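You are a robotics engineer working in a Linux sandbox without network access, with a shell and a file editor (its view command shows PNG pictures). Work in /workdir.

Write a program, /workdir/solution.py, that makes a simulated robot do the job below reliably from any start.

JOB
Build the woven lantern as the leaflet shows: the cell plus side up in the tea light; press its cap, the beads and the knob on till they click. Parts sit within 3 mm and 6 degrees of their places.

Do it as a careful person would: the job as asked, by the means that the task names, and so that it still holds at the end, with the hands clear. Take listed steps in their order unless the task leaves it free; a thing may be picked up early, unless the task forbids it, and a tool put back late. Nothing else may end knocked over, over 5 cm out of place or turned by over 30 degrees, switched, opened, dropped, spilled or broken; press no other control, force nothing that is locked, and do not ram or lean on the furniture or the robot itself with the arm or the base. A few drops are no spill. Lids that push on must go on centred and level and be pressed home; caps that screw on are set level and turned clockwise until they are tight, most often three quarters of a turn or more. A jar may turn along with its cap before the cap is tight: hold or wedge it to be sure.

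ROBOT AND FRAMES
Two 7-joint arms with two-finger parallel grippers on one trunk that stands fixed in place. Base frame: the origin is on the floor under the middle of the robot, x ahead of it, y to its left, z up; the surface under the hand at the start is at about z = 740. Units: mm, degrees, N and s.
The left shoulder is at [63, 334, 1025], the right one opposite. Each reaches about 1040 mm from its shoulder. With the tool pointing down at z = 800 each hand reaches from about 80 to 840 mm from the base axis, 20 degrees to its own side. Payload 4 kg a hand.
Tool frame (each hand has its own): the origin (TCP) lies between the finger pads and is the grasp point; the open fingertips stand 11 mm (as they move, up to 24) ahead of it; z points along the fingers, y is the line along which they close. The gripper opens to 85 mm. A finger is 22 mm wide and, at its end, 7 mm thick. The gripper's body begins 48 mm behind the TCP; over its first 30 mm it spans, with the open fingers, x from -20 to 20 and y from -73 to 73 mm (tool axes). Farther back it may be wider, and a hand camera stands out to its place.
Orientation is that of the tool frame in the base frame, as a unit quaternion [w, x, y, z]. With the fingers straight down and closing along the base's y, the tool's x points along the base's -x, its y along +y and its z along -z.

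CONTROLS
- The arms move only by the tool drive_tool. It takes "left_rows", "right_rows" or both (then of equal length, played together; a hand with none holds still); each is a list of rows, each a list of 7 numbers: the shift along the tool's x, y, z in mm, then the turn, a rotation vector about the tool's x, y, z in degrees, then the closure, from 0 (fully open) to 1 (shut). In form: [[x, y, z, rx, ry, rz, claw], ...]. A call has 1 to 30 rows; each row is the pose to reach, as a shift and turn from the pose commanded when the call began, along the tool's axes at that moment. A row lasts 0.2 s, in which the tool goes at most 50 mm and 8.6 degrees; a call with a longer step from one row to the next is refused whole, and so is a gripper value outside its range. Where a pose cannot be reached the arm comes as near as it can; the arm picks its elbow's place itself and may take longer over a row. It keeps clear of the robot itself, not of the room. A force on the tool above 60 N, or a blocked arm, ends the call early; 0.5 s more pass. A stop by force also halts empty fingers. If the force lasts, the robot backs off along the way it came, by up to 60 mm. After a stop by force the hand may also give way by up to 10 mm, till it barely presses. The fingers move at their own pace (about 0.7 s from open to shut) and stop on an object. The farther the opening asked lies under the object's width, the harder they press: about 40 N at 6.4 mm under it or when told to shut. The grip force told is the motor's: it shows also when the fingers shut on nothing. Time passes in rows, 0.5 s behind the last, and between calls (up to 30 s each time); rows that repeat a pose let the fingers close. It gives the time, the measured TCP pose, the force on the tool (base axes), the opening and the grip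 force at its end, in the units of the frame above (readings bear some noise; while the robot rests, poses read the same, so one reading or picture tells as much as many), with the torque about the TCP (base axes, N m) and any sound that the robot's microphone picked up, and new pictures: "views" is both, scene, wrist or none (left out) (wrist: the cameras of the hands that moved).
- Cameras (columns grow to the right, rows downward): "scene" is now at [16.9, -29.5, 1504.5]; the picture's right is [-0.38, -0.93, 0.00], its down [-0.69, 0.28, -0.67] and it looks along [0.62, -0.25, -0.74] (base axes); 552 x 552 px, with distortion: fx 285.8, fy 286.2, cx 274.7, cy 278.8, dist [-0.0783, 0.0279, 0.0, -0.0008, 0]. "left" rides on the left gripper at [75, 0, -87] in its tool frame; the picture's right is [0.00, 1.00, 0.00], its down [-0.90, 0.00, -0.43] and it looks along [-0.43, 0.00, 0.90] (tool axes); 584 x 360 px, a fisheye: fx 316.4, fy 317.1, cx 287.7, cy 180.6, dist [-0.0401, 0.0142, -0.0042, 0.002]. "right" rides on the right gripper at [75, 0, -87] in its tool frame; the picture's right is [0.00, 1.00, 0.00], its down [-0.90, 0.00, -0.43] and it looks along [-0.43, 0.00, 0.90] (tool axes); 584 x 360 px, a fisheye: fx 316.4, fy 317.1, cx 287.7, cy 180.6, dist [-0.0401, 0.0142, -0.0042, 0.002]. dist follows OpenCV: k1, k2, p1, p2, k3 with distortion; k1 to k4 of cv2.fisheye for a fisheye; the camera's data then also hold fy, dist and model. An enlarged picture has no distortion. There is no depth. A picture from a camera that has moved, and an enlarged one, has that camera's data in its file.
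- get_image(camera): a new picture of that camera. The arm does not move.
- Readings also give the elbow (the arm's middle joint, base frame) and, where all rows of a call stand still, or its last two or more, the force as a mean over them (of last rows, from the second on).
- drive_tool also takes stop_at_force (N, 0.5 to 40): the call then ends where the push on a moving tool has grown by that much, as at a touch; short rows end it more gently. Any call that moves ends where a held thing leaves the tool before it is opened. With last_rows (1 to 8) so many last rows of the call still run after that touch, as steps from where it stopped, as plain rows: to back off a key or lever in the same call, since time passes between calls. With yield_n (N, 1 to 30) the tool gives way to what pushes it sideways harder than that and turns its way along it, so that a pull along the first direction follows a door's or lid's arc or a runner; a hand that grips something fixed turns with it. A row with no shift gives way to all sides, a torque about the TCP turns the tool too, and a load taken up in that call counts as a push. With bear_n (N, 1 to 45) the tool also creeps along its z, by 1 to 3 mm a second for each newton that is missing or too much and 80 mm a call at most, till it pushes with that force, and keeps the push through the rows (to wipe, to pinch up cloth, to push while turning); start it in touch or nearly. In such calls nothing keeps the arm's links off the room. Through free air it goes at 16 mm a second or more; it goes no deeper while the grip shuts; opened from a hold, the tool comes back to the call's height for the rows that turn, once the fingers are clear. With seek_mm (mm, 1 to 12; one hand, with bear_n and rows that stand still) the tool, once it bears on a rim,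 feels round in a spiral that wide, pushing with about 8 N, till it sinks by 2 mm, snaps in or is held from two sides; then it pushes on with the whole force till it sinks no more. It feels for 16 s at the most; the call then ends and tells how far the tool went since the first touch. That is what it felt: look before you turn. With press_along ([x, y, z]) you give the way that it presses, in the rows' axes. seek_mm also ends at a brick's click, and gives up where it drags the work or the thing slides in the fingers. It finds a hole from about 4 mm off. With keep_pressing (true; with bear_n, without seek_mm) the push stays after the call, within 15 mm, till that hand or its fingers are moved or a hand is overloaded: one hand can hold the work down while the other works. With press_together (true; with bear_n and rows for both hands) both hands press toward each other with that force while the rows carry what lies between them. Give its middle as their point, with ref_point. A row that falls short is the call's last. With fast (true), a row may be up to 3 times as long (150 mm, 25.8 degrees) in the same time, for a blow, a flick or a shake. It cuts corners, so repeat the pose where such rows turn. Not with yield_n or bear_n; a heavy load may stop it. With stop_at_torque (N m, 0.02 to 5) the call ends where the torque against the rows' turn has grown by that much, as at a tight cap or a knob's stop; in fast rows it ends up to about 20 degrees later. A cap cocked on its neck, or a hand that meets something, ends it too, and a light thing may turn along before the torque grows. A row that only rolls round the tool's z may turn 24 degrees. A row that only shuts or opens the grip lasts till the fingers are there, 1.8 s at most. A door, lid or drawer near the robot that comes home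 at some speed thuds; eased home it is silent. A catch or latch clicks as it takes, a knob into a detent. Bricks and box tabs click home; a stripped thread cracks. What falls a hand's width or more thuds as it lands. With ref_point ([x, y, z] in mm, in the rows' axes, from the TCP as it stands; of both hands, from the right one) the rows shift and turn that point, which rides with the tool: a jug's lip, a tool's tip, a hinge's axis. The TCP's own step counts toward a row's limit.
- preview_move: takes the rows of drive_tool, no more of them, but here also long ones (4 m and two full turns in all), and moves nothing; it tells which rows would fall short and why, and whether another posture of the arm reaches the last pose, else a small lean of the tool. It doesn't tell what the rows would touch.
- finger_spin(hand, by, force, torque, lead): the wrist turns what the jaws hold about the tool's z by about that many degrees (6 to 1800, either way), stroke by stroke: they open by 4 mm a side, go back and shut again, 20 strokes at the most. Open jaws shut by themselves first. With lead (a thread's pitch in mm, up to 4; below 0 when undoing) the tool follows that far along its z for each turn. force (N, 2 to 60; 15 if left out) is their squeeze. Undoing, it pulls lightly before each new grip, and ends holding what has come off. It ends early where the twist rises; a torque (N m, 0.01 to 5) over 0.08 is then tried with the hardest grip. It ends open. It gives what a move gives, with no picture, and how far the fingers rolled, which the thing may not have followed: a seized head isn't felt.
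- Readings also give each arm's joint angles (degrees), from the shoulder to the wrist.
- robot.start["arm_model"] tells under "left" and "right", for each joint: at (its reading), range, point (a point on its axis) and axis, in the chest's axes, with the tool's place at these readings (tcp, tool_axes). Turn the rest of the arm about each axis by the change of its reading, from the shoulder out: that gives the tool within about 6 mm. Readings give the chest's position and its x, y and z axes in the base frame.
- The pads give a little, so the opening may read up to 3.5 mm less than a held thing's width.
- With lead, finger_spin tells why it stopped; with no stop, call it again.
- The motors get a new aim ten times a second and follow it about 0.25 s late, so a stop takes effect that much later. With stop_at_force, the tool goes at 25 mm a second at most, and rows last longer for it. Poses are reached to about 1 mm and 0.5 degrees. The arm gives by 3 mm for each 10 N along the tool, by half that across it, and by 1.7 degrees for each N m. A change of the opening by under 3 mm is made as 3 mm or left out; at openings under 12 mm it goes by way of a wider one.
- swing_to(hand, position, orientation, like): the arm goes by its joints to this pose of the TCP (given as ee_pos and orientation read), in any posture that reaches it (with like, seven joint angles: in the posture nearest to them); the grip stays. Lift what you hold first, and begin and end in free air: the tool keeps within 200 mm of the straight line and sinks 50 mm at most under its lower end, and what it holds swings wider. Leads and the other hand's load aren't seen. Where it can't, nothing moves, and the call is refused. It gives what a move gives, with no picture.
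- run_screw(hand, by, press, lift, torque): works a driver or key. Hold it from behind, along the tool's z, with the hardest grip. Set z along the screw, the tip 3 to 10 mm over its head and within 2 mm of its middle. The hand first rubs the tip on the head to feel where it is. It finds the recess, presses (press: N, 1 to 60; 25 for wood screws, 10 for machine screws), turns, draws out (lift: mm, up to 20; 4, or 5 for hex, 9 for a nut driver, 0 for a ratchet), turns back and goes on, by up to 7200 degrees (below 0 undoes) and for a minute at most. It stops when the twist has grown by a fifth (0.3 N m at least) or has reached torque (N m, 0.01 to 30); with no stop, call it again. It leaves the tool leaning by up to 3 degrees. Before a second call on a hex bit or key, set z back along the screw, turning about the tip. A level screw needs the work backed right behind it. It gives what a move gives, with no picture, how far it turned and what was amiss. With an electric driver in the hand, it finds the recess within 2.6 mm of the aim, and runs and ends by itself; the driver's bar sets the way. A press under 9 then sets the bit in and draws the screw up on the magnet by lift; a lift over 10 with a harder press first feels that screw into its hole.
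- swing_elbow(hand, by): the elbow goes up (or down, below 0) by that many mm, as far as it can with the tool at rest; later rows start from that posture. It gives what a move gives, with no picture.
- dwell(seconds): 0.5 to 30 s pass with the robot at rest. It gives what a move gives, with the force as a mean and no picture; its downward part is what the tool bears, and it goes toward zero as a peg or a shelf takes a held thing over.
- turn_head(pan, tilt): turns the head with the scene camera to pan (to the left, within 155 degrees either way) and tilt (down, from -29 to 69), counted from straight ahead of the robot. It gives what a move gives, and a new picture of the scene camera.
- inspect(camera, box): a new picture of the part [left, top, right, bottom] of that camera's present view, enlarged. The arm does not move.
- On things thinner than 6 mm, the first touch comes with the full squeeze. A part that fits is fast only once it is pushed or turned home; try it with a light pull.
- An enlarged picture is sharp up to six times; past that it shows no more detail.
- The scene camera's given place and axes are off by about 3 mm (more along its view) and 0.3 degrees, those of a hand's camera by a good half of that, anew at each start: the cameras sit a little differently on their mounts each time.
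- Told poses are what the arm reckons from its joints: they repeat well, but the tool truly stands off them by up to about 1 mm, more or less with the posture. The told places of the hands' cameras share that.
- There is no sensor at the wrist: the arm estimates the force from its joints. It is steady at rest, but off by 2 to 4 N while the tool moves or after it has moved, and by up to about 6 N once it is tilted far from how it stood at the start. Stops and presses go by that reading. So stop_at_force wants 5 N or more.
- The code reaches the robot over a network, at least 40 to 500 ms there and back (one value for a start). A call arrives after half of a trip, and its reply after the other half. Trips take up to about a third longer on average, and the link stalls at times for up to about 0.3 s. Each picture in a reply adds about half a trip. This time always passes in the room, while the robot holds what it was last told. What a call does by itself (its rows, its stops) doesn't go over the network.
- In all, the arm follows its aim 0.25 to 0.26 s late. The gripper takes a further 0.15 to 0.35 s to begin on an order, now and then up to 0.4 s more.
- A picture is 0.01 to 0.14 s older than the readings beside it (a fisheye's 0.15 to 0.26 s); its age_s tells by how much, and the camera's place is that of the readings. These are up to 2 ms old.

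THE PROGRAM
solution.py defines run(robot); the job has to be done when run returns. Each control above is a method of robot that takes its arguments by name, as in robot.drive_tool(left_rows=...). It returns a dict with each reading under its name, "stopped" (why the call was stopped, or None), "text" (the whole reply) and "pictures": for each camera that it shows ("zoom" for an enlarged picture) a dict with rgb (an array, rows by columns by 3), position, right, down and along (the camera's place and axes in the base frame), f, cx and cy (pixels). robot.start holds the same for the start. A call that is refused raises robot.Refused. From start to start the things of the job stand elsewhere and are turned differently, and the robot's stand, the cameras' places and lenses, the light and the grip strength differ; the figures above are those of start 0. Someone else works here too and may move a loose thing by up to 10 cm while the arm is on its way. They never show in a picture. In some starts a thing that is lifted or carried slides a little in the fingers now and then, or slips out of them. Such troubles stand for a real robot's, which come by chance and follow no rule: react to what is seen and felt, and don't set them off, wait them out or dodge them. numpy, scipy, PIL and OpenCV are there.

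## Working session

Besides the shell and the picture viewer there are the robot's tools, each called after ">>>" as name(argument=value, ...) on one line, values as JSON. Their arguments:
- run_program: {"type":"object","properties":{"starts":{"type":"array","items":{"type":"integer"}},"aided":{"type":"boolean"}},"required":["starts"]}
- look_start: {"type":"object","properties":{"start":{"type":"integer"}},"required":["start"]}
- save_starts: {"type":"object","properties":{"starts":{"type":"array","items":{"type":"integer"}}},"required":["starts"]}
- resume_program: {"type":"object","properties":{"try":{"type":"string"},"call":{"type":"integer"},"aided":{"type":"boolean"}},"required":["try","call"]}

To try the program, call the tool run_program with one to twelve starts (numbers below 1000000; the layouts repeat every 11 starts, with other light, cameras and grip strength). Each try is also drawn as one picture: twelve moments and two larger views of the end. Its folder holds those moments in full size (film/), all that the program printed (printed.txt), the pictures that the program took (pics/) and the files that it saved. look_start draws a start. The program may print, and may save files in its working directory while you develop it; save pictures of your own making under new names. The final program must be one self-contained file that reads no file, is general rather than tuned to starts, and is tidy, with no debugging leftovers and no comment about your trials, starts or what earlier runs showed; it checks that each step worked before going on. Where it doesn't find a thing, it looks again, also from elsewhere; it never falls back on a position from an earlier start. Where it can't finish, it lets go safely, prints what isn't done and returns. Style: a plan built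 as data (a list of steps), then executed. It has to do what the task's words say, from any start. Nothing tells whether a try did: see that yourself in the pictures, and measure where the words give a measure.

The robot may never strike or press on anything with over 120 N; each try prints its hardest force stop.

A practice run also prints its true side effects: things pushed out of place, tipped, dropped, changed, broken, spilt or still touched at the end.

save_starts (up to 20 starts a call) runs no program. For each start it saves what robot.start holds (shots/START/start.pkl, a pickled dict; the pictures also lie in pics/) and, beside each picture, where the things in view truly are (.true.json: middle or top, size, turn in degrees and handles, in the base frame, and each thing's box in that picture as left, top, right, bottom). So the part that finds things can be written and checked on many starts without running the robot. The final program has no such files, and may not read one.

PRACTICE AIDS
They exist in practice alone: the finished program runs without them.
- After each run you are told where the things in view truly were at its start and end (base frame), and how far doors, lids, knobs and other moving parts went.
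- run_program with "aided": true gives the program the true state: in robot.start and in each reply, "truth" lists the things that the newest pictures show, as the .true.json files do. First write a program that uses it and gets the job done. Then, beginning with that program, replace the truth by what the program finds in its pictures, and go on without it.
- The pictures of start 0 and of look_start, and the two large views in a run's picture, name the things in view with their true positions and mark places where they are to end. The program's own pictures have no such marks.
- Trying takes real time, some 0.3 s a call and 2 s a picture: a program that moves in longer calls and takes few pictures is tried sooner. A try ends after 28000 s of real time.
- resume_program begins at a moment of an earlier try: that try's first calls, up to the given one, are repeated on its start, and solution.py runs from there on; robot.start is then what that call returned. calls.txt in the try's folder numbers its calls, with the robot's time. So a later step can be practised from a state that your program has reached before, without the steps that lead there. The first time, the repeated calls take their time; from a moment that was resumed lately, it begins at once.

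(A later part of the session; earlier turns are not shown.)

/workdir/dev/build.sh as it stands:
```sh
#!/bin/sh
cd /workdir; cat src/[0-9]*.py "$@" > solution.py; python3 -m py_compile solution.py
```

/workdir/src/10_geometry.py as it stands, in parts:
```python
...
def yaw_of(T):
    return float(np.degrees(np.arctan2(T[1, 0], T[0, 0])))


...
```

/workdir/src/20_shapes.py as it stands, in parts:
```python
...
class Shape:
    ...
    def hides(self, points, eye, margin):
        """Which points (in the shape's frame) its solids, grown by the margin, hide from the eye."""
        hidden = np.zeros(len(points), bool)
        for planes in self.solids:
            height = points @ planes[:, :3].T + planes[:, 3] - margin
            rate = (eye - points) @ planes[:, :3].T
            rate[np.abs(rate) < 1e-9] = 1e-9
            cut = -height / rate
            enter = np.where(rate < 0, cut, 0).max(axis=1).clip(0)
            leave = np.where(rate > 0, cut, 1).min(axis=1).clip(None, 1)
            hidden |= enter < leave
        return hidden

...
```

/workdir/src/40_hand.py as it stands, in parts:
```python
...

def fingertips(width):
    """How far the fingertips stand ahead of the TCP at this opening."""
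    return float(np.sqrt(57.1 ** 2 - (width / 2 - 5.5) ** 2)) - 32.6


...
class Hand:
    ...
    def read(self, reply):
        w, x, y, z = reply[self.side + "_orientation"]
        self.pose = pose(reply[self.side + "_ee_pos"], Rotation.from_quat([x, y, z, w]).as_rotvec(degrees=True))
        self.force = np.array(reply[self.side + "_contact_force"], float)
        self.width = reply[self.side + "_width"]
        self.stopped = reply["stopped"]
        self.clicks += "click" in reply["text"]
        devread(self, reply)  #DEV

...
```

```bash
cd /workdir && cat src/50_* src/60_*
```

```text
# ---------------------------------------------------------------- finding things on the table

def ramp(value, none, full):
    return np.clip((value - none) / (full - none), 0, 1)


def colour_maps(rgb, grey):
    """How much each pixel looks like each material, given the colour of the dark table top."""
    tones = cv2.GaussianBlur(rgb.astype(np.float32), (0, 0), 0.6) / grey.mean()
    cast = (grey / grey.mean()) ** (1 - 0.55 * ramp(tones.mean(axis=2, keepdims=True), 1.0, 2.5))
    tones = (tones / cast).astype(np.float32)
    hue, _, value = cv2.split(cv2.cvtColor(tones, cv2.COLOR_RGB2HSV))
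    tint = np.ptp(tones, axis=2) / (value + 0.25)
    hue = wrap(hue - 120) + 120

    def band(low, high, soft):
        return ramp(hue, low - soft, low) * ramp(hue, high + soft, high)

    return {
        "table": ramp(tint, 0.24, 0.14) * ramp(value, 2.0, 1.7),
        "white": ramp(tint, 0.18, 0.1) * ramp(value, 1.6, 2.0),
        "plain": ramp(tint, 0.18, 0.1),
        "wood": band(24, 50, 10) * ramp(tint, 0.1, 0.2),
        "gold": band(38, 56, 8) * ramp(tint, 0.3, 0.45),
        "straw": band(46, 72, 8) * ramp(tint, 0.04, 0.1),
        "red": band(-20, 6, 8) * ramp(tint, 0.25, 0.45),
        "blue": band(200, 235, 15) * ramp(tint, 0.2, 0.35),
        "dark": ramp(value, 1.9, 1.2),
    }


def disc(outer, inner=0.0):
    return lambda x, y: (np.hypot(x, y) <= outer) & (np.hypot(x, y) >= inner)


def block(half_x, half_y, at_x=0.0, at_y=0.0):
    """A rectangle, or its mirror images about both axes."""
    return lambda x, y: (np.abs(np.abs(x) - at_x) <= half_x) & (np.abs(np.abs(y) - at_y) <= half_y)


def border(half_x, half_y, width):
    return lambda x, y: block(half_x + width, half_y + width)(x, y) & ~block(half_x, half_y)(x, y)


# What a thing shows from above: its period of turn (0 if round) and layers of (height, material, outline).
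LOOKS = {
    "base": (90, [(24, "wood", block(56, 56)), (24, "dark", block(4, 4, 46, 46)), (20, "free", border(68, 68, 5)),
                  (24, "solid", border(50, 50, 7))]),
    "frame": (90, [(8, "wood", border(33, 33, 23)), (8, "free", block(28, 28)), (8, "free", border(60, 60, 4)),
                   (7, "solid", border(52, 52, 4))]),
    "post rack": (90, [(17, "solid", block(42, 42)), (17, "free", border(49, 49, 5)), (18, "wood", block(42, 42)),
                       (110, "solid", block(5, 5, 27, 27)), (110, "free", border(40, 40, 8))]),
    "panel rack": (180, [(20, "solid", block(56, 128)), (20, "free", border(64, 133, 5)), (21, "wood", block(56, 128)),
                         (20, "solid", border(55, 124, 5))]),
    "tea light": (0, [(13, "white", disc(16, 6)), (8, "free", disc(27, 22)), (20, "plain", disc(4))]),
    "cap": (0, [(11, "white", disc(17, 9)), (8, "free", disc(27, 22)), (20, "wood", disc(3))]),
    "cell": (0, [(19, "plain", disc(10)), (4, "wood", disc(17, 14)), (4, "free", disc(26, 21)), (4, "solid", disc(17))]),
    "shade": (0, [(69, "straw", disc(28, 25)), (68, "solid", disc(28, 25)), (68, "free", disc(37, 32))]),
    "bead": (0, [(8, "gold", disc(7.5)), (8, "free", disc(16, 12)), (8, "solid", disc(7.5))]),
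    "knob": (0, [(10, "red", disc(9.5)), (10, "free", disc(19, 15)), (10, "solid", disc(9.5))]),
}


class Survey:
    """Maps of the table, made from wide pictures of the right hand's camera."""

    CELL = 2.0

    def __init__(self, views, unhidden, shoulder):
        self.views, self.unhidden = views, unhidden
        self.xs = shoulder[0] + np.arange(160, 840, self.CELL)
        self.ys = shoulder[1] + np.arange(-520, 400, self.CELL)
        self.colours = []
        for view in views:
            tones = view.rgb[unhidden > 0.5].astype(np.float32)
            low, high = np.percentile(tones.sum(axis=1), [15, 50])
            grey = np.median(tones[(tones.sum(axis=1) >= low) & (tones.sum(axis=1) <= high)], axis=0)
            self.colours.append(colour_maps(view.rgb, grey))
        self._layers = {}

    def seen(self, points, material):
        """How much these points look like a material; "free" if any view shows the table through them."""
        if material == "solid":
            return 1 - self.seen(points, "free")
        total, weight = np.zeros(points.shape[:-1], np.float32), 1e-12
        for view, colours in zip(self.views, self.colours):
            pixels = view.project(points)
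            shown = sample(self.unhidden, pixels)
            if material == "free":
                total = np.maximum(total, shown * sample(colours["table"], pixels))
            else:
                steep = shown * unit(view.eye - points)[..., 2] ** 16
                total, weight = total + steep * sample(colours[material], pixels), weight + steep
        return total if material == "free" else (total / weight).astype(np.float32)

    def layer(self, height, material):
        if (height, material) not in self._layers:
            points = np.stack(np.meshgrid(self.xs, self.ys, [TABLE + height], indexing="ij"), axis=-1)[:, :, 0]
            self._layers[height, material] = self.seen(points, material)
        return self._layers[height, material]

    def find(self, name, least=0.55):
        """The places on the table that look like this thing, as (score, pose), the best first."""
        period, layers = LOOKS[name]
        x, y = np.meshgrid(*[np.arange(-160, 161, self.CELL)] * 2, indexing="ij")
        best = best_yaw = np.zeros((len(self.xs), len(self.ys)))
        for yaw in np.arange(0, period or 1, 3.0):
            c, s = np.cos(np.radians(yaw)), np.sin(np.radians(yaw))
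            shares = []
            for height, material, outline in layers:
                kernel = outline(c * x + s * y, c * y - s * x).astype(np.float32)
                shares.append(cv2.filter2D(self.layer(height, material), -1, kernel / kernel.sum(),
                                           borderType=cv2.BORDER_CONSTANT))
            score = np.exp(np.log(np.clip(shares, 1e-3, 1)).mean(axis=0))
            best, best_yaw = np.maximum(best, score), np.where(score > best, yaw, best_yaw)
        best = cv2.GaussianBlur(best, (0, 0), 0.6)
        found = []
        while best.max() > least and len(found) < 8:
            i, j = np.unravel_index(best.argmax(), best.shape)
            found.append((float(best[i, j]), pose((self.xs[i], self.ys[j], TABLE), (0, 0, best_yaw[i, j]))))
            cv2.circle(best, (int(j), int(i)), 25 if period else 8, 0, -1)
        return found

    def card_in(self, slot):
        """The kind and colour of the card that stands in this slot of the rack, or None."""
        rims = {"panel": [(x, 0, 103) for x in range(-36, 37, 6)],
                "arch": [(47 * np.sin(a), 0, 11 + 47 * np.cos(a)) for a in np.linspace(-1, 1, 13)]}
        scores = {}
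        for kind, rim in rims.items():
            points = apply(slot, np.array(rim) + np.arange(-3, 3.1, 1.0)[:, None, None] * (0, 1, 0))
            pixels = [view.project(points) for view in self.views]
            near = sorted((k for k in range(len(pixels)) if sample(self.unhidden, pixels[k]).min() > 0.5),
                          key=lambda k: norm(self.views[k].eye - slot[:3, 3]))[:4]
            for colour in ("red", "blue"):
                scores[kind, colour] = min((sample(self.colours[k][colour], pixels[k]).max(axis=0).mean()
                                            for k in near), default=0)
        best = max(scores, key=lambda key: scores[key] + 0.2 * (key[0] == "panel"))
        note('   slot', slot[:2, 3].round(), best, np.round(list(scores.values()), 2))  #DEV
        return best if scores[best] > 0.3 else None

    def heights(self):
        """How high things stand on each cell of the map, at the most."""
        levels = np.array([5, 12, 20, 30, 45, 60, 75, 90, 105, 120, 135, 150, 170, 190, 210])
        solid = np.array([self.layer(level, "solid") > 0.5 for level in levels[:-1]])
        grounded = solid & (solid.cumsum(axis=0) >= 0.7 * np.arange(1, len(levels))[:, None, None])
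        return (grounded * levels[1:, None, None]).max(axis=0).astype(np.float32)

    def cells(self, points):
        """The columns and rows of the map that lie under these points."""
        return (np.asarray(points)[..., 1::-1] - (self.ys[0], self.xs[0])) / self.CELL


def unhidden_pixels(hand):
    """1 where the hand's camera sees past its own open fingers."""
    lens = hand.lens
    lens.camera = hand.camera_on_tool
    mask = np.ones(lens.rgb.shape[:2], np.float32)
    for s in (-1, 1):
        for ys, zs, half in (((41, 58), (-30, 12), 12), ((0, 78), (-70, -44), 21), ((36, 78), (-50, -25), 21)):
            corners = [(x, s * y, z) for x in (-half, half) for y in np.linspace(*ys, 5) for z in zs]
            cv2.fillConvexPoly(mask, cv2.convexHull(lens.project(corners).astype(np.int32)), 0)
    return cv2.erode(mask, np.ones((17, 17)), borderValue=0)


# ---------------------------------------------------------------- how each kind of part is handled

@dataclass(frozen=True)
class Kind:
    """Lengths are in the part's own frame."""
    low: float              # its lowest and highest point
    high: float
    rest: float             # how high its origin lies over the table before it is taken
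    width: float            # between the pads
    play: float             # how much wider the fingers open
    holds: tuple            # where the pads may meet it
    depth: float            # how far the fingertips reach past that point
    tilts: tuple            # how the tool may be tilted
    period: float           # the turn after which it looks the same; 0 if it is round
    entry: float            # from its first touch to its seat
    feet: tuple             # the points that have to meet their places
    sway: float             # how far it may have swung between the pads, in degrees
    lift: float = 8.0       # straight up, to get it free
    snaps: bool = False


MIDDLE = ((0, 0, 0),)
KINDS = {
    "tea light": Kind(0, 14, 0, 33, 18, ((0, 0, 12),), 2.5, (0,), 0, 7, MIDDLE, 1.5),
    "cell": Kind(0, 5, 14, 24.5, 14, ((0, 0, 3.5),), 2, (0,), 0, 4, MIDDLE, 1.5),
    "cap": Kind(0, 31, 0, 38.8, 14, ((0, 0, 7),), 4, (0, 5, 10), 0, 6, MIDDLE, 1.5, snaps=True),
    "shade": Kind(0, 70, 0, 56.6, 14, ((0, 0, 60),), 10, (0, 5, 10, 20, 30), 0, 7, MIDDLE, 1.5),
    "post": Kind(-12, 120, 18, 14, 14, ((0, 0, 88),), 12, (15, 20, 25), 90, 12, ((0, 0, -12),), 1.5, lift=18),
    "panel": Kind(0, 100, 5, 2.4, 14, tuple((x, 0, 91) for x in (0, -10, 10)), 9, (0, 10, 20, 25, 30, 35, 40), 180,
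                  POST_HEIGHT, ((-42, 0, 0), (42, 0, 0)), 1.5, lift=21),
    "frame": Kind(0, 8, 0, 27, 12, ((44.5, 0, 5), (-44.5, 0, 5), (0, 44.5, 5), (0, -44.5, 5)), 3.5, (0, 4, 8), 90, 18,
                  tuple((POST_SPAN * i, POST_SPAN * j, 0) for i, j in CORNERS), 1.5),
    "bead": Kind(0, 17, 0, 18.8, 12, ((0, 0, 7.7),), 5.5, (0, -10, 10, -18, 18, 25), 0, 10, MIDDLE, 0, snaps=True),
    "arch": Kind(-6, 61, 11, 3, 13, ((0, 0, 44), (-19, 0, 41), (19, 0, 41)), 9, (0,), 180, 6,
                 ((-44, 0, -6), (44, 0, -6)), 1.5, lift=21),
    "knob": Kind(0, 22, 0, 23.8, 12, ((0, 0, 9.7),), 6.5, (0, -10, 10, -18, 18, 25), 0, 10, MIDDLE, 0, snaps=True),
}


@dataclass(frozen=True)
class Step:
    name: str
    kind: str
    on: tuple               # the parts that take it
    place: tuple            # x, y, z and turn, from the middle of the base's top
    colour: str = ""


def post_name(i, j):
    return f"{'far' if i > 0 else 'near'} {'left' if j > 0 else 'right'} post"


DECK = POST_HEIGHT + FRAME_THICK
POST_ORDER = ((1, -1), (-1, -1), (1, 1), (-1, 1))
PLAN = [
    Step("tea light", "tea light", ("base",), (0, 0, 0, 0)),
    Step("cell", "cell", ("tea light",), (0, 0, 10, 0)),
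    Step("cap", "cap", ("tea light",), (0, 0, 8, 0)),
    Step("shade", "shade", ("base",), (0, 0, 0, 0)),
    *[Step(post_name(i, j), "post", ("base",), (POST_SPAN * i, POST_SPAN * j, 0, 0)) for i, j in POST_ORDER],
    Step("far panel", "panel", (post_name(1, 1), post_name(1, -1)), (POST_SPAN, 0, 0, 90), "red"),
    Step("right panel", "panel", (post_name(1, -1), post_name(-1, -1)), (0, -POST_SPAN, 0, 0), "blue"),
    Step("left panel", "panel", (post_name(1, 1), post_name(-1, 1)), (0, POST_SPAN, 0, 0), "blue"),
    Step("near panel", "panel", (post_name(-1, 1), post_name(-1, -1)), (-POST_SPAN, 0, 0, 90), "red"),
    Step("frame", "frame", tuple(post_name(i, j) for i, j in CORNERS), (0, 0, POST_HEIGHT, 0)),
    *[Step("bead on the " + post_name(i, j), "bead", ("frame",), (POST_SPAN * i, POST_SPAN * j, DECK, 0))
      for i, j in POST_ORDER],
    Step("red arch", "arch", ("frame",), (0, 0, DECK, 0), "red"),
    Step("blue arch", "arch", ("frame",), (0, 0, DECK, 90), "blue"),
    Step("knob", "knob", ("blue arch",), (0, 0, DECK + ARCH_RADIUS, 0)),
]
```

```bash
cd /workdir && cat src/70_* dev/core.py
```

```text
# ---------------------------------------------------------------- building

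def calibrate(views, base, base_spread, mount_spread):
    """The camera's mount and the base's pose that best explain several views of the base."""
    shape, matched = SHAPES["base"], []
    for view in views:
        T, quality = fit(shape, base, (3, 3, 2, 0.3, 0.3, 1.5), [view])
        note('  calib view', p6(T), round(quality, 2)); show('calib', [view], [(shape, T)])  #DEV
        if quality < 0.45:
            raise Trouble("the base is not clearly seen")
        points, tangents = visible_edges(shape, T, view)
        matched.append((view, points, view.match(apply(T, points), tangents @ T[:3, :3].T, 3)))

    def residuals(x):
        for view in views:
            view.camera = moved(view.told, x[:6])
        T = moved(base, [*x[6:9], 0, 0, x[9]])
        return np.concatenate([x / (*mount_spread, *base_spread)]
                              + [0.3 * misfit(view, apply(T, points), match) for view, points, match in matched])

    x = least_squares(residuals, np.zeros(10)).x
    note('  calibrated', x.round(2))  #DEV
    return moved(np.eye(4), x[:6]), moved(base, [*x[6:9], 0, 0, x[9]])


class Builder:
    """The right hand builds; the left hand's camera watches from the side."""

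    def __init__(self, robot):
        self.hand, self.watcher = Hand(robot, "right"), Hand(robot, "left")
        self.built = {}
        self.racks = {}
        self.emptied = []
        self.survey = None
        self.held = None

    # ---- getting about

    @property
    def base(self):
        return self.built["base"][1]

    @property
    def table(self):
        return self.base[2, 3] - BASE_TOP if self.built else TABLE

    def lantern(self, but=()):
        return [(SHAPES[kind], T) for name, (kind, T) in self.built.items() if name not in but]

    def gripper(self):
        return [(gripper_shape(self.hand.width), self.hand.pose)]

    def aloft(self, T):
        """T, raised until the fingers and their load pass over everything on the table."""
        top = max([self.table + 145] + [U[2, 3] + KINDS[kind].high for kind, U in self.built.values() if kind in KINDS])
        lowest = T[2, 3] - 28
        if self.held:
            lowest = min(lowest, apply(T @ self.held[1], (0, 0, KINDS[self.held[0]].low))[2])
        return self.hand.within_reach(shift(z=max(0, top + 22 - lowest)) @ T)

    def travel(self, goal):
        """Up, across with the wrist turning the way that its joint allows, and to a stop above the goal."""
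        start, end = self.aloft(self.hand.aim), self.aloft(goal)
        turn = yaw_of(end) - yaw_of(start)
        way = [at(turned(z=share * turn) @ between(start, at(turned(z=-turn) @ end, end[:3, 3]), share),
                  between(start, end, share)[:3, 3]) for share in (1 / 3, 2 / 3)]
        self.go(start, *map(self.hand.within_reach, way), end)

    def go(self, *waypoints, **options):
        if not self.hand.move(*waypoints, **options):
            raise Trouble(f"the arm stopped on its way ({self.hand.stopped})")

    # ---- looking

    def look_around(self):
        hand, views = self.hand, []
        hand.opening = WIDEST
        spots = [(x, y) for k, y in enumerate((-350, -70, 210)) for x in (350, 520, 690)[::1 if k % 2 == 0 else -1]]
        for k, (x, y) in enumerate(spots):
            goal = hand.within_reach(tool((hand.shoulder[0] + x, hand.shoulder[1] + y, TABLE + 290), 180, 20))
            self.travel(goal) if k == 0 else self.go(goal)
            views.append(hand.picture())
        self.survey = Survey(views, unhidden_pixels(hand), hand.shoulder)

    def prepare(self):
        """Find the base, and learn from it how the two hand cameras sit on their mounts."""
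        hand, watcher = self.hand, self.watcher
        parked = tool(watcher.shoulder + (300, -120, 60), 0)
        watcher.move(at(watcher.pose, (*watcher.pose[:2, 3], parked[2, 3])), parked)
        self.look_around()
        found = self.survey.find("base")
        if not found:
            raise Trouble("the base is not to be seen")
        base = pose(found[0][1][:3, 3] + (0, 0, BASE_TOP), (0, 0, wrap(yaw_of(found[0][1]), 90)))
        corners = apply(base, [(58 * i, 58 * j, 0) for i, j in CORNERS])
        views = []
        for yaw, tilt, distance in ((180, 25, 280), (270, 0, 270), (90, 0, 270), (180, 0, 210)):
            goal = tool(base[:3, 3], yaw, tilt) @ pose(-CAMERA_AT - distance * CAMERA_ALONG)
            self.travel(goal)
            self.go(goal)
            views.append(hand.enlarged(corners))
        hand.grip(0)
        self.go(tool(apply(base, (-42, 0, fingertips(0) + 8))), step=20)
        if hand.move(shift(z=-16) @ hand.aim, step=1.5, stop_at_force=6):
            raise Trouble("the base is not to be felt")
        base[2, 3] = hand.pose[2, 3] - fingertips(0)
        self.go(self.aloft(hand.aim))
        hand.mount, base = calibrate(views, base, (5, 5, 0.1, 3), (2, 2, 2, 0.2, 0.2, 0.2))
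        self.built["base"] = "base", base
        for view in self.survey.views:
            view.camera = view.told @ hand.mount
        self.survey = Survey(self.survey.views, self.survey.unhidden, hand.shoulder)
        self.post_watcher()

    def post_watcher(self):
        watcher = self.watcher
        sight = self.base[:3, 3] - watcher.shoulder
        yaw = np.degrees(np.arctan2(sight[1], sight[0])) - 3
        watcher.move(tool(apply(self.base, (0, 0, 100)), yaw, -42) @ pose(-CAMERA_AT - 620 * CAMERA_ALONG))
        watcher.move(watcher.aim)
        view = watcher.enlarged(apply(self.base, [(58 * i, 58 * j, 0) for i, j in CORNERS]))
        watcher.mount, _ = calibrate([view], self.base, (0.01,) * 4, (2.5, 2.5, 2.5, 0.25, 0.25, 0.25))

    # ---- taking a part

    def candidates(self, step):
        """Where the last survey shows parts for this step, the likeliest first."""
        kind = KINDS[step.kind]
        if step.kind in LOOKS:
            places = [T for _, T in self.survey.find(step.kind, 0.65)]
        else:
            name = "post rack" if step.kind == "post" else "panel rack"
            if name not in self.racks:
                self.racks[name] = self.survey.find(name)[0][1]
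            slots = [shift(27 * i, 27 * j) for i, j in CORNERS] if step.kind == "post" else \
                [shift(y=46 * (k - 2.5)) for k in range(6)]
            places = sorted((self.racks[name] @ slot for slot in slots), key=lambda T: norm(T[:3, 3] - self.hand.shoulder))
            if step.colour:
                places = [T for T in places if self.survey.card_in(T) == (step.kind, step.colour)]
        return [at(T, (*T[:2, 3], self.table + kind.rest)) for T in places
                if all(norm(T[:2, 3] - spot) > 10 for spot in self.emptied)]

    def holds(self, step, T):
        """Every way to hold the part at T: the tool's pose, and how awkward it is."""
        kind = KINDS[step.kind]
        yaws = np.arange(0, 360, kind.period or 15) + (yaw_of(T) if kind.period else 0)
        for yaw in [yaw for yaw in yaws % 360 if 55 <= yaw <= 305]:
            for rank, point in enumerate(kind.holds):
                for tilt in kind.tilts:
                    slant = np.radians(abs(tilt))
                    aside = np.clip(tilt / 4, -5, 5) if step.kind in ("bead", "knob") else 0
                    depth = min(kind.depth, (point[2] - 1.4 - (11 - abs(aside)) * np.sin(slant)) / np.cos(slant))
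                    hold = tool(apply(T, point), yaw, tilt) @ shift(aside, 0, depth - fingertips(kind.width))
                    if step.kind == "frame" and abs(unit(T[:3, :3] @ point) @ hold[:3, 1]) < 0.7:
                        continue
                    if self.hand.spare_reach(shift(z=kind.lift) @ hold) >= 0:
                        yield hold, abs(tilt) / 2 + abs(yaw - 175) / 60 + rank * (step.kind != "frame")

    def seat_for(self, step, in_hand):
        """Of the like-looking ways that the part can sit, the one that leaves the gripper most room; and its cost."""
        kind, options = KINDS[step.kind], []
        skin = gripper_skin(kind.width + 8)
        skin = skin[skin[:, 2] > -130]
        seat = self.base @ pose(step.place[:3], (0, 0, step.place[3]))
        for turn in np.arange(0, 360, kind.period or 30) - (0 if kind.period else yaw_of(seat @ inv(in_hand))):
            hold = seat @ turned(z=turn) @ inv(in_hand)
            if abs(yaw_of(hold)) < 125 and self.hand.spare_reach(shift(z=kind.entry + 15) @ hold) >= 0:
                room = np.min([shape.distance(apply(inv(T) @ hold, skin))
                               for shape, T in self.lantern(but=("tea light", "cell", "cap"))], axis=0)
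                options.append((ramp(room, 4, 0).sum() * (step.kind in ("panel", "arch")) + abs(yaw_of(hold) + 5) / 60,
                                seat @ turned(z=turn)))
        return min(options, key=lambda option: option[0], default=(np.inf, seat))

    def choose_hold(self, step, T):
        """The tool pose for taking the part that keeps clearest of its neighbours, here and on the lantern."""
        kind = KINDS[step.kind]
        heights = self.survey.heights()
        if step.kind in LOOKS:
            own = np.zeros_like(heights)
            outline = np.vstack([SHAPES[step.kind].points, kind.width / 2 * ring(12)])
            cv2.fillConvexPoly(own, cv2.convexHull(self.survey.cells(apply(T, outline)).round().astype(np.int32)), 1)
            heights *= 1 - cv2.dilate(own, np.ones((5, 5)))
        else:
            heights *= 0
        margins = [cv2.dilate(heights, cv2.getStructuringElement(cv2.MORPH_ELLIPSE, (n, n))) for n in (1, 5, 11)]
        skin, options = gripper_skin(kind.width + kind.play), []
        for hold, cost in self.holds(step, T):
            points = apply(hold, skin)
            cells = self.survey.cells(points)[None]
            for tall, weight in zip(margins, (1.0, 0.3, 0.1)):
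                under = sample(tall, cells, cv2.INTER_NEAREST)[0]
                cost += weight * np.sum((under > 0) & (under > points[:, 2] - self.table))
            options.append((cost, hold))
        if not options:
            raise Trouble(f"the {step.kind} is out of reach")
        options = sorted(options, key=lambda option: option[0])[:12 if kind.period else 1]
        options = [(cost + self.seat_for(step, inv(hold) @ T)[0], hold) for cost, hold in options]
        cost, hold = min(options, key=lambda option: option[0])
        note('  hold', p6(T), 'yaw %.0f tilt %.0f cost %.1f' % (yaw_of(hold) + 180, np.degrees(np.arcsin(hold[2, 0])), cost), apply(inv(T) @ hold, (0, 0, 15)).round())  #DEV
        return hold

    def outline(self, kind, T):
        """Points that span the part."""
        points = np.vstack([SHAPES[kind].points, 12 * ring(4), (0, 0, KINDS[kind].low), (0, 0, KINDS[kind].high)])
        return apply(T, points)

    def take(self, step, T):
        """Look closely at the part near T, grip it and lift it. False if it isn't there."""
        hand, kind, shape = self.hand, KINDS[step.kind], SHAPES[step.kind]
        hold = self.choose_hold(step, T)
        in_hand = inv(hold) @ T
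        tips = apply(inv(in_hand), (0, 0, fingertips(kind.width)))[2]
        clear = (11 if step.kind == "cap" else kind.high) - tips + 18
        hand.opening = kind.width + kind.play
        above = hand.within_reach(shift(z=clear) @ hold)
        views = []
        if step.kind in LOOKS:
            self.travel(above)
        else:
            aside = hand.within_reach(pose(45 * unit(hand.shoulder * (1, 1, 0) - above[:3, 3] * (1, 1, 0)) + 30 * UP) @ above)
            self.travel(aside)
            self.go(aside)
            views.append(hand.enlarged(self.outline(step.kind, T)))
        self.go(above, step=25)
        views.append(hand.enlarged(self.outline(step.kind, T)))
        lean = 0 if step.kind in LOOKS else 0.5
        rack = [] if step.kind in LOOKS else [(Shape().box((-80, 80), (-80, 80), (0, 17.5 if step.kind == "post" else 21)), at(T, (*T[:2, 3], self.table)))]
        others = self.gripper() + rack + self.lantern()
        T, quality = fit(shape, T, (2, 2, 0.7, lean, lean / 2, 1.5 if kind.period else 0), views, others)
        note('  look', p6(T), round(quality, 2)); show('look ' + step.name, views, [(shape, T)], others)  #DEV
        if quality < 0.4:
            return False
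        hold = T @ inv(in_hand)
        self.go(hand.within_reach(shift(z=clear - 12) @ hold), step=10)
        self.go(hold, step=5, stop_at_force=8)
        hand.settle(hold, within=0.4)
        hand.grip(kind.width - 2 if step.kind == "shade" else 0)
        note('  gripped', hand.width, hand.force)  #DEV
        if not kind.width - 4.5 < hand.width < kind.width + 2:
            hand.grip(kind.width + kind.play)
            return False
        in_hand = inv(hand.pose) @ T
        centred = min(apply(in_hand, kind.holds), key=norm)[1]
        self.held = step.kind, shift(y=-centred) @ in_hand
        self.emptied.append(T[:2, 3])
        self.go(pose(kind.lift * T[:3, 2]) @ hand.aim, step=5)
        return True

    # ---- fitting a part

    def aim_point(self, step, seat):
        """The seat, shifted and turned to follow the parts that take it, as they really stand."""
        kind = KINDS[step.kind]
        if len(step.on) == 1:
            on_kind, on = self.built[step.on[0]]
            z = step.place[2] - next((other.place[2] for other in PLAN if other.name == step.on[0]), 0)
            turn = wrap(yaw_of(on) - yaw_of(self.base), 90) if on_kind == "frame" else 0
            middle = apply(on, (0, 0, z))
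            if step.kind == "knob":
                middle[:2] = apply(on, (0, 0, z + kind.entry))[:2]
            return at(turned(z=turn) @ seat, middle + apply(turned(z=turn + yaw_of(self.base)), (*step.place[:2], 0)))
        posts = [self.built[name][1] for name in step.on]
        real = np.array([apply(T, (0, 0, step.place[2] + kind.entry)) for T in posts])
        meant = apply(self.base, POST_SPAN * np.sign(apply(inv(self.base), real)) * (1, 1, 0))
        a, b = ((points - points.mean(axis=0))[:, :2] @ (1, 1j) for points in (meant, real))
        turn = np.degrees(np.angle(np.sum(b * a.conj())))
        return at(turned(z=turn) @ seat, (*real.mean(axis=0)[:2], seat[2, 3]))

    def see_held(self, step):
        """Measure how the part sits in the fingers."""
        hand, kind, shape = self.hand, KINDS[step.kind], SHAPES[step.kind]
        T = hand.pose @ self.held[1]
        span = self.outline(step.kind, T)
        views = [hand.enlarged(span), self.watcher.enlarged(span)]
        others = self.gripper() + self.lantern()
        pads = at(hand.pose, apply(hand.pose, min(apply(self.held[1], kind.holds), key=norm)))
        firm = 0.4 * (kind.sway > 0)
        T, quality = fit(shape, T, (1.5, 0.3, 1.5, 2 * firm if step.kind == "frame" else firm, kind.sway, firm), views, others, pads)
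        note('  held change', p6(inv(pads) @ T @ inv(hand.pose @ self.held[1]) @ pads), round(quality, 2), 'w', hand.width); show('held ' + step.name, views, [(shape, T)], others)  #DEV
        if quality < 0.35:
            raise Trouble(f"the {step.kind} is not seen in the fingers")
        self.held = step.kind, inv(hand.pose) @ T

    def height_over(self, seat):
        return float((self.hand.pose @ self.held[1])[2, 3] - seat[2, 3])

    def put(self, step):
        hand, kind = self.hand, KINDS[step.kind]
        seat = self.aim_point(step, self.seat_for(step, self.held[1])[1])
        entry = 14 if step.name == "blue arch" else kind.entry

        def over(height):
            return shift(z=height) @ seat @ inv(self.held[1])

        hover = 50 if step.kind == "shade" else entry + 14
        self.travel(over(hover))
        self.go(over(hover), step=25)
        self.see_held(step)
        self.go(over(hover), over(entry + 1.5), step=6)
        hand.settle(over(entry + 1.5), apply(self.held[1], kind.feet))
        hand.move(shift(z=-min(entry + 3, 9)) @ hand.aim, step=1.5, stop_at_force=6)
        note('  entered', round(self.height_over(seat), 2), p6(inv(seat) @ hand.pose @ self.held[1]), hand.force)  #DEV
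        if not hand.stopped or self.height_over(seat) < entry - 2.5:
            hand.move(shift(z=-self.height_over(seat) - 4) @ hand.aim, step=4 if entry > 50 else 2, stop_at_force=8)
        note('  down', round(self.height_over(seat), 2), p6(inv(seat) @ hand.pose @ self.held[1]), hand.force)  #DEV
        if kind.snaps:
            clicks = hand.clicks
            for force in (12, 20, 30, 45):
                if hand.clicks == clicks:
                    hand.drive([hand.aim] * 8, bear_n=force, press_along=[float(v) for v in -hand.pose[2, :3]])
                    note('  pressed', force, p6(inv(seat) @ hand.pose @ self.held[1]), hand.force)  #DEV
        if hand.force[2] > 4:
            hand.move(shift(z=hand.force[2] / 3) @ hand.aim)
        hand.grip(max(kind.width + 8, 12.5))
        self.held = None
        self.go(shift(z=min(kind.high, 30) + 20) @ hand.aim, step=10)
        span = self.outline(step.kind, seat)
        views = [hand.enlarged(span), self.watcher.enlarged(span)]
        others = self.gripper() + self.lantern(but=("tea light",) if step.kind == "cell" else ())
        lean = 0.5 * (kind.sway > 0)
        T, quality = fit(SHAPES[step.kind], seat, (0.5, 0.5, 1.5, lean, lean, 1 if kind.period else 0), views, others)
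        note('  seated', p6(inv(at(self.base, seat[:3, 3])) @ T @ inv(seat) @ at(self.base, seat[:3, 3])), round(quality, 2)); show('seated ' + step.name, views, [(SHAPES[step.kind], T)], others)  #DEV
        self.built[step.name] = step.kind, T

    def carry_out(self, step):
        note('STEP', step.name); checkpoint(self, step)  #DEV
        if step.kind == "frame" or step.name == "bead on the far right post":
            self.look_around()
        for T in self.candidates(step):
            if self.take(step, T):
                return self.put(step)
        raise Trouble(f"no {step.kind} was found")


def run(robot):
    builder, steps = Builder(robot), PLAN
    builder, steps = resume(robot, builder, steps)  #DEV
    try:
        if not builder.built:
            builder.prepare()
        for step in steps:
            builder.carry_out(step)
    except Trouble as trouble:
        print("Stopped:", trouble)
import glob,json,sys,time
from PIL import Image
for _f in sorted(glob.glob('/workdir/src/[0-9]*.py')): exec(compile(open(_f).read(),_f,'exec'))
np.set_printoptions(precision=2,suppress=True,linewidth=170)
def loadpic(path):
    path=path.replace('.png','')
    d=json.load(open(path+'.json'))
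    d['rgb']=np.array(Image.open(path+'.png').convert('RGB'))
    return d
def rundir(run): return glob.glob(f'/workdir/runs/{run:03d}_*')[0]
def V(run,n,mount=np.eye(4)):
    return View(loadpic(glob.glob(rundir(run)+f'/pics/{n:03d}_*.png')[0]),mount)
def overlay(view,items,others=(),sc=1):
    im=cv2.resize(view.rgb,None,fx=sc,fy=sc,interpolation=cv2.INTER_CUBIC)
    for shape,T in items:
        p,t=visible_edges(shape,T,view,others)
        if not len(p): continue
        ok=agreement(view,apply(T,p),t@T[:3,:3].T)
        for (u,v),k in zip(view.project(apply(T,p)),ok):
            cv2.circle(im,(int(((u+.5)*sc-.5)*16),int(((v+.5)*sc-.5)*16)),16,(0,255,0) if k else (255,0,255),-1,cv2.LINE_AA,4)
    return im
def save(ims,cols,out='/tmp/m.png',sc=1):
    if sc!=1: ims=[cv2.resize(i,None,fx=sc,fy=sc,interpolation=cv2.INTER_AREA if sc<1 else cv2.INTER_CUBIC) for i in ims]
    h=max(i.shape[0] for i in ims);w=max(i.shape[1] for i in ims)
    W=np.zeros((h*((len(ims)+cols-1)//cols),w*cols,3),'u1')
    for k,i in enumerate(ims): W[h*(k//cols):h*(k//cols)+i.shape[0],w*(k%cols):w*(k%cols)+i.shape[1]]=i
    Image.fromarray(W).save(out)
def rect(view,o,ex,ey,hx,hy,s,grid=10,gamma=1):
    o,ex,ey=map(lambda a:np.array(a,float),(o,ex,ey))
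    a,b=np.meshgrid(np.arange(-hx*s,hx*s+1)/s,-np.arange(-hy*s,hy*s+1)/s)
    im=sample(view.rgb,view.project(o+a[...,None]*ex+b[...,None]*ey),cv2.INTER_CUBIC)
    im=(255*(im/255.)**gamma).astype('u1')
    ov=im.copy()
    if grid:
        for g in np.arange(-(hx//grid)*grid,hx+.1,grid): cv2.line(ov,(int((g+hx)*s),0),(int((g+hx)*s),9999),(0,255,255),1)
        for g in np.arange(-(hy//grid)*grid,hy+.1,grid): cv2.line(ov,(0,int((hy-g)*s)),(9999,int((hy-g)*s)),(0,255,255),1)
        im=cv2.addWeighted(im,.7,ov,.3,0)
        for g in np.arange(-(hx//grid)*grid,hx+.1,grid): cv2.putText(im,'%g'%g,(int((g+hx)*s),12),0,.4,(0,255,0))
        for g in np.arange(-(hy//grid)*grid,hy+.1,grid): cv2.putText(im,'%g'%g,(0,int((hy-g)*s)),0,.4,(0,255,0))
    return im
def p6(T): return np.r_[T[:3,3],turn_of(T)].round(2)
M0=pose((-.70,.42,1.45),(-.11,-.045,0))
def fitdims(make,dims,T,views,dof=(0,1),others=(),reaches=(8,5,3,3)):
    x=np.r_[np.zeros(len(dof)),dims].astype(float);n=len(dof)
    def TT(x):
        c=np.zeros(6);c[list(dof)]=x[:n];return moved(T,c)
    for reach in reaches:
        s=make(*x[n:]);U=TT(x);data=[]
        for v in views:
            eye=apply(inv(U),v.eye);p,t=s.edges(eye);w=apply(U,p)
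            k=v.contains(v.project(w))&~s.hides(p,eye,-.15)
            for o,W in others: k&=~o.hides(apply(inv(W),w),apply(inv(W),v.eye),.3)
            data.append((v,eye,k,v.match(w[k],t[k]@U[:3,:3].T,reach)))
        def res(y):
            s=make(*y[n:]);return np.concatenate([misfit(v,apply(TT(y),s.edges(eye)[0][k]),m) for v,eye,k,m in data]+[(y-x)*.05])
        x=least_squares(res,x,diff_step=None,jac=lambda y:np.array([(res(y+.01*e)-res(y))/.01 for e in np.eye(len(y))]).T,max_nfev=10).x
    print(p6(TT(x)),x[n:]);return make(*x[n:]),TT(x)
```

```bash
cd /workdir && python3 - <<'E'
import re
p='src/40_hand.py'; s=open(p).read()
s=s.replace('''def fingertips(width):''','''def heading(T):
    """The yaw of a tool pose, counted the way that the right wrist can turn."""
    return (yaw_of(T) + 200) % 360 - 20


def fingertips(width):''')
s=s.replace('''        self.stopped = reply["stopped"]
''','''        self.stopped = reply["stopped"]
        self.fell_short = "out of reach" in reply["text"]
''')
open(p,'w').write(s)
p='src/70_builder.py'; s=open(p).read()
s=s.replace("turn = yaw_of(end) - yaw_of(start)","turn = heading(end) - heading(start)")
open(p,'w').write(s)
p='dev/core.py'; s=open(p).read()
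s=s.replace("np.set_printoptions","note=lambda *a:print(*a)\nshow=devread=lambda *a,**k:None\nnp.set_printoptions",1)
open(p,'w').write(s)
E
dev/build.sh dev/hooks.py
```

```text
(no output)
```

View /workdir/start0/pics/000_scene.png

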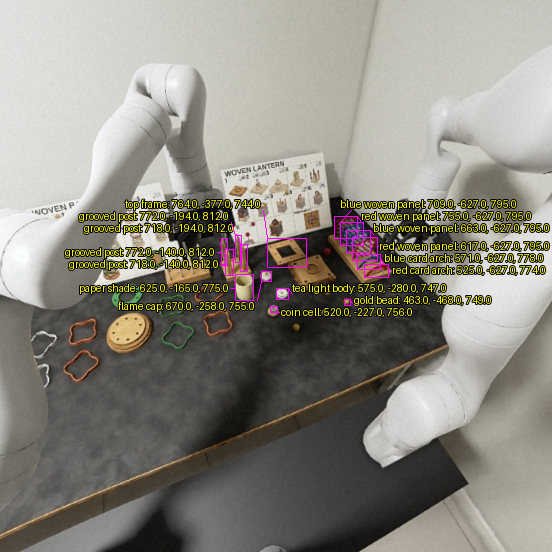

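>>> run_program(starts=[0])

```text
start 0: the program ran to its end; ended at 74 s after 41 calls; force stops 0; side effects: none; picture: runs/008_start0/film.png
truly, at the start (base frame, mm): tea light body middle [575.0, -280.0, 747.0], turned -9.0 degrees; coin cell middle [520.0, -227.0, 756.0], turned -90.0 degrees; paper shade middle [625.0, -165.0, 775.0], turned -63.0 degrees; grooved post middle [718.0, -140.0, 812.0], turned -90.0 degrees; grooved post middle [772.0, -140.0, 812.0], turned -90.0 degrees; grooved post middle [718.0, -194.0, 812.0], turned -90.0 degrees; grooved post middle [772.0, -194.0, 812.0], turned -90.0 degrees; red woven panel middle [617.0, -627.0, 795.0], turned -90.0 degrees; blue woven panel middle [663.0, -627.0, 795.0], turned -90.0 degrees; red woven panel middle [755.0, -627.0, 795.0], turned -90.0 degrees; blue woven panel middle [709.0, -627.0, 795.0], turned -90.0 degrees; top frame middle [764.0, -377.0, 744.0], turned 2.0 degrees; red card arch middle [525.0, -627.0, 774.0], turned -90.0 degrees; blue card arch middle [571.0, -627.0, 778.0], turned -90.0 degrees; flame cap middle [670.0, -258.0, 755.0], turned -49.0 degrees; gold bead middle [463.0, -468.0, 749.0], turned -97.0 degrees
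truly, at the end (base frame, mm): tea light body middle [575.0, -280.0, 747.0], turned -9.0 degrees; coin cell middle [520.0, -227.0, 756.0], turned -90.0 degrees; paper shade middle [625.0, -165.0, 775.0], turned -63.0 degrees; grooved post middle [718.0, -140.0, 812.0], turned -90.0 degrees; grooved post middle [772.0, -140.0, 812.0], turned -90.0 degrees; grooved post middle [718.0, -194.0, 812.0], turned -90.0 degrees; grooved post middle [772.0, -194.0, 812.0], turned -90.0 degrees; red woven panel middle [617.0, -627.0, 795.0], turned -90.0 degrees; blue woven panel middle [663.0, -627.0, 795.0], turned -90.0 degrees; red woven panel middle [755.0, -627.0, 795.0], turned -90.0 degrees; blue woven panel middle [709.0, -627.0, 795.0], turned -90.0 degrees; top frame middle [764.0, -377.0, 744.0], turned 2.0 degrees; red card arch middle [525.0, -627.0, 774.0], turned -90.0 degrees; blue card arch middle [571.0, -627.0, 778.0], turned -90.0 degrees; flame cap middle [670.0, -258.0, 755.0], turned -49.0 degrees; gold bead middle [463.0, -468.0, 749.0], turned -97.0 degrees
  58.9     > stopped in row 8 (right hand): the force on the tool changed
  61.4   calib view [ 627.45 -418.73  767.18   -0.04   -0.09   -0.11] 0.99
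  61.4   calib view [ 627.33 -416.08  766.58    0.03   -0.06   -0.1 ] 1.0
  61.4   calib view [ 625.39 -419.16  766.1    -0.15   -0.01   -0.07] 0.93
  61.4   calib view [ 627.58 -418.71  766.12   -0.06   -0.17   -0.1 ] 0.98
  61.4   calibrated [-0.83  0.32  1.34 -0.16 -0.03 -0.01 -1.35 -0.23  0.01 -0.09]
  67.0   calib view [ 625.73 -417.34  768.11   -0.25   -0.13    0.15] 0.94
  67.0   calibrated [ 0.51  0.04  1.73  0.18 -0.03  0.1  -0.    0.    0.    0.  ]
  67.0 STEP tea light
  67.0   hold [ 577.7  -279.5   741.57    0.      0.      0.  ] yaw 180 tilt -0 cost 0.2 [-0.  0. 18.]
  73.5   look [ 577.7  -279.5   741.57    0.      0.      0.  ] 0.0
Stopped: the tea light is out of reach
```

```bash
cd /workdir && ls runs/008_start0 runs/008_start0/pics | head -70; cat runs/008_start0/calls.txt | cut -c1-160 | tail -14
```

```text
runs/008_start0:
calls.txt
ck0.pkl
film
film.png
o001_calib.jpg
o002_calib.jpg
o003_calib.jpg
o004_calib.jpg
o005_calib.jpg
o006_look_tea_light.jpg
pics
printed.txt
solution.py
sv0.pkl

runs/008_start0/pics:
000_left.json
000_left.png
000_right.json
000_right.png
000_scene.json
000_scene.png
004_right.json
004_right.png
006_right.json
006_right.png
008_right.json
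008_right.png
011_right.json
011_right.png
014_right.json
014_right.png
016_right.json
016_right.png
018_right.json
018_right.png
021_right.json
021_right.png
023_right.json
023_right.png
028_zoom.json
028_zoom.png
031_zoom.json
031_zoom.png
035_zoom.json
035_zoom.png
039_zoom.json
039_zoom.png
048_zoom.json
048_zoom.png
052_zoom.json
052_zoom.png
28 47.4 s inspect
29 50.9 s drive_tool
30 52.2 s drive_tool
31 52.4 s inspect
32 54.7 s drive_tool
33 56.6 s drive_tool
34 58.9 s drive_tool
35 61.4 s drive_tool
36 65.9 s drive_tool
37 67.0 s drive_tool
38 67.2 s inspect
39 71.4 s drive_tool
40 73.5 s drive_tool
41 73.7 s inspect
```

```bash
cd /workdir && cat dev/mont.py; python3 dev/mont.py /tmp/m.png 2 1 0 runs/008_start0/o005_calib.jpg runs/008_start0/o006_look_tea_light.jpg
```

```text
import sys
from PIL import Image, ImageDraw
# usage: mont.py out cols scale rot files...
out,cols,sc,rot=sys.argv[1],int(sys.argv[2]),float(sys.argv[3]),int(sys.argv[4])
fs=sys.argv[5:]
ims=[Image.open(f).convert('RGB').rotate(rot,expand=True) for f in fs]
ims=[i.resize((int(i.width*sc),int(i.height*sc)),Image.LANCZOS) for i in ims]
w=max(i.width for i in ims);h=max(i.height for i in ims)
W=Image.new('RGB',(w*cols,h*((len(ims)+cols-1)//cols)))
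for k,i in enumerate(ims):
    ImageDraw.Draw(i).text((3,3),fs[k].split('/')[-1],fill=(0,255,0))
    W.paste(i,(w*(k%cols),h*(k//cols)))
W.save(out)
```

View /tmp/m.png

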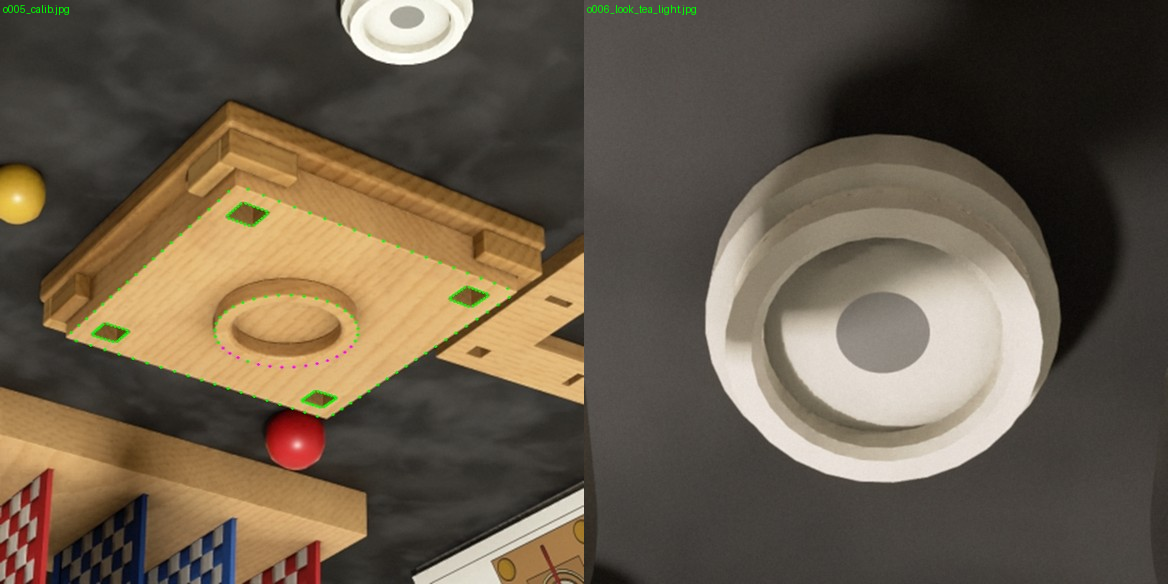

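```bash
cd /workdir && python3 - <<'E'
p='src/20_shapes.py'; s=open(p).read()
s=s.replace('''            hidden |= enter < leave
''','''            hidden |= (enter < leave) & (leave < 1)
''')
open(p,'w').write(s)
E
dev/build.sh dev/hooks.py
```

```text
(no output)
```

>>> run_program(starts=[0])

```text
start 0: the program ran to its end; ended at 140 s after 92 calls; force stops 0; side effects: none; picture: runs/009_start0/film.png
truly, at the start (base frame, mm): tea light body middle [575.0, -280.0, 747.0], turned -9.0 degrees; coin cell middle [520.0, -227.0, 756.0], turned -90.0 degrees; paper shade middle [625.0, -165.0, 775.0], turned -63.0 degrees; grooved post middle [718.0, -140.0, 812.0], turned -90.0 degrees; grooved post middle [772.0, -140.0, 812.0], turned -90.0 degrees; grooved post middle [718.0, -194.0, 812.0], turned -90.0 degrees; grooved post middle [772.0, -194.0, 812.0], turned -90.0 degrees; red woven panel middle [617.0, -627.0, 795.0], turned -90.0 degrees; blue woven panel middle [663.0, -627.0, 795.0], turned -90.0 degrees; red woven panel middle [755.0, -627.0, 795.0], turned -90.0 degrees; blue woven panel middle [709.0, -627.0, 795.0], turned -90.0 degrees; top frame middle [764.0, -377.0, 744.0], turned 2.0 degrees; red card arch middle [525.0, -627.0, 774.0], turned -90.0 degrees; blue card arch middle [571.0, -627.0, 778.0], turned -90.0 degrees; flame cap middle [670.0, -258.0, 755.0], turned -49.0 degrees; gold bead middle [463.0, -468.0, 749.0], turned -97.0 degrees
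truly, at the end (base frame, mm): tea light body middle [626.0, -417.0, 773.0], turned -9.0 degrees; coin cell middle [626.0, -417.0, 779.0], turned -91.0 degrees; paper shade middle [625.0, -165.0, 775.0], turned -63.0 degrees; grooved post middle [718.0, -140.0, 812.0], turned -90.0 degrees; grooved post middle [772.0, -140.0, 812.0], turned -90.0 degrees; grooved post middle [718.0, -194.0, 812.0], turned -90.0 degrees; grooved post middle [772.0, -194.0, 812.0], turned -90.0 degrees; red woven panel middle [617.0, -627.0, 795.0], turned -90.0 degrees; blue woven panel middle [663.0, -627.0, 795.0], turned -90.0 degrees; red woven panel middle [755.0, -627.0, 795.0], turned -90.0 degrees; blue woven panel middle [709.0, -627.0, 795.0], turned -90.0 degrees; top frame middle [764.0, -377.0, 744.0], turned 2.0 degrees; red card arch middle [525.0, -627.0, 774.0], turned -90.0 degrees; blue card arch middle [571.0, -627.0, 778.0], turned -90.0 degrees; flame cap middle [612.0, -229.0, 755.0], turned -45.0 degrees; gold bead middle [463.0, -468.0, 749.0], turned -97.0 degrees
  56.7     > stopped in row 9 (right hand): the force on the tool changed
  58.5   calib view [ 627.46 -418.6   767.11   -0.02   -0.07   -0.09] 0.99
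  58.5   calib view [ 627.24 -416.22  766.35    0.03   -0.06   -0.1 ] 0.99
  58.5   calib view [ 625.49 -419.38  766.21   -0.15    0.01   -0.08] 0.93
  58.5   calib view [ 627.44 -418.58  766.35   -0.06   -0.17   -0.1 ] 0.95
  58.5   calibrated [-0.61 -0.    1.35 -0.23 -0.05 -0.01 -3.4  -0.3  -0.   -0.1 ]
  64.3   calib view [ 625.65 -417.31  767.92   -0.25   -0.12    0.16] 0.93
  64.3   calibrated [ 0.51  0.19  1.72  0.17 -0.04  0.11 -0.    0.    0.    0.  ]
  64.3 STEP tea light
  64.3   hold [ 577.7  -279.5   741.66    0.      0.      0.  ] yaw 180 tilt -0 cost 0.2 [-0.  0. 18.]
  71.1   look [ 576.47 -280.82  740.64    0.      0.      0.  ] 0.73
  83.8    unsettled [[-0.31, 0.68, 0.33]]
  85.5   gripped 32.3 [-0.2 -1.8 -0.4]
  91.5   held change [-0.43 -0.05  0.25  0.08 -0.11  0.  ] 0.64 w 32.3
  99.3   entered 0.72 [ 0.34  0.03  0.72 -0.03 -0.11  0.23] [-0.5 -1.1  3.4]
 101.0     > stopped in row 4 (right hand): the force on the tool changed
 101.0   down 0.72 [ 0.34  0.03  0.72 -0.03 -0.11  0.23] [-0.5 -1.   1.4]
 104.3   seated [ 0.56  0.05  0.38 -0.02  0.16 -0.  ] 0.88
 104.3 STEP cell
 104.3   hold [ 523.7  -227.5   755.66    0.      0.      0.  ] yaw 180 tilt -0 cost 0.2 [-0.  0. 11.]
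 110.5   look [ 522.26 -227.63  754.56    0.      0.      0.  ] 0.64
 118.3   gripped 24.4 [-0.2 -2.   1.1]
 124.5   held change [-0.35  0.1   0.63  0.07  1.26 -0.  ] 0.75 w 24.4
 128.8   entered 1.3 [ 0.83  0.2   1.3  -0.16 -0.23 -0.35] [-0.8 -1.8  5.4]
 130.5     > stopped in row 4 (right hand): the force on the tool changed
 130.5   down 1.39 [ 1.03  0.25  1.39 -0.28 -0.46 -0.46] [ 0.2 -1.9  1. ]
 133.7   seated [-0.03  0.3  -0.75 -0.05  0.11  0.  ] 0.49
 133.7 STEP cap
 133.7   hold [ 671.7  -257.5   741.66    0.      0.      0.  ] yaw 180 tilt -0 cost 1.1 [-0.  0. 11.]
 139.6   look [ 672.11 -258.25  741.62    0.      0.      0.  ] 0.04
Stopped: no cap was found
```

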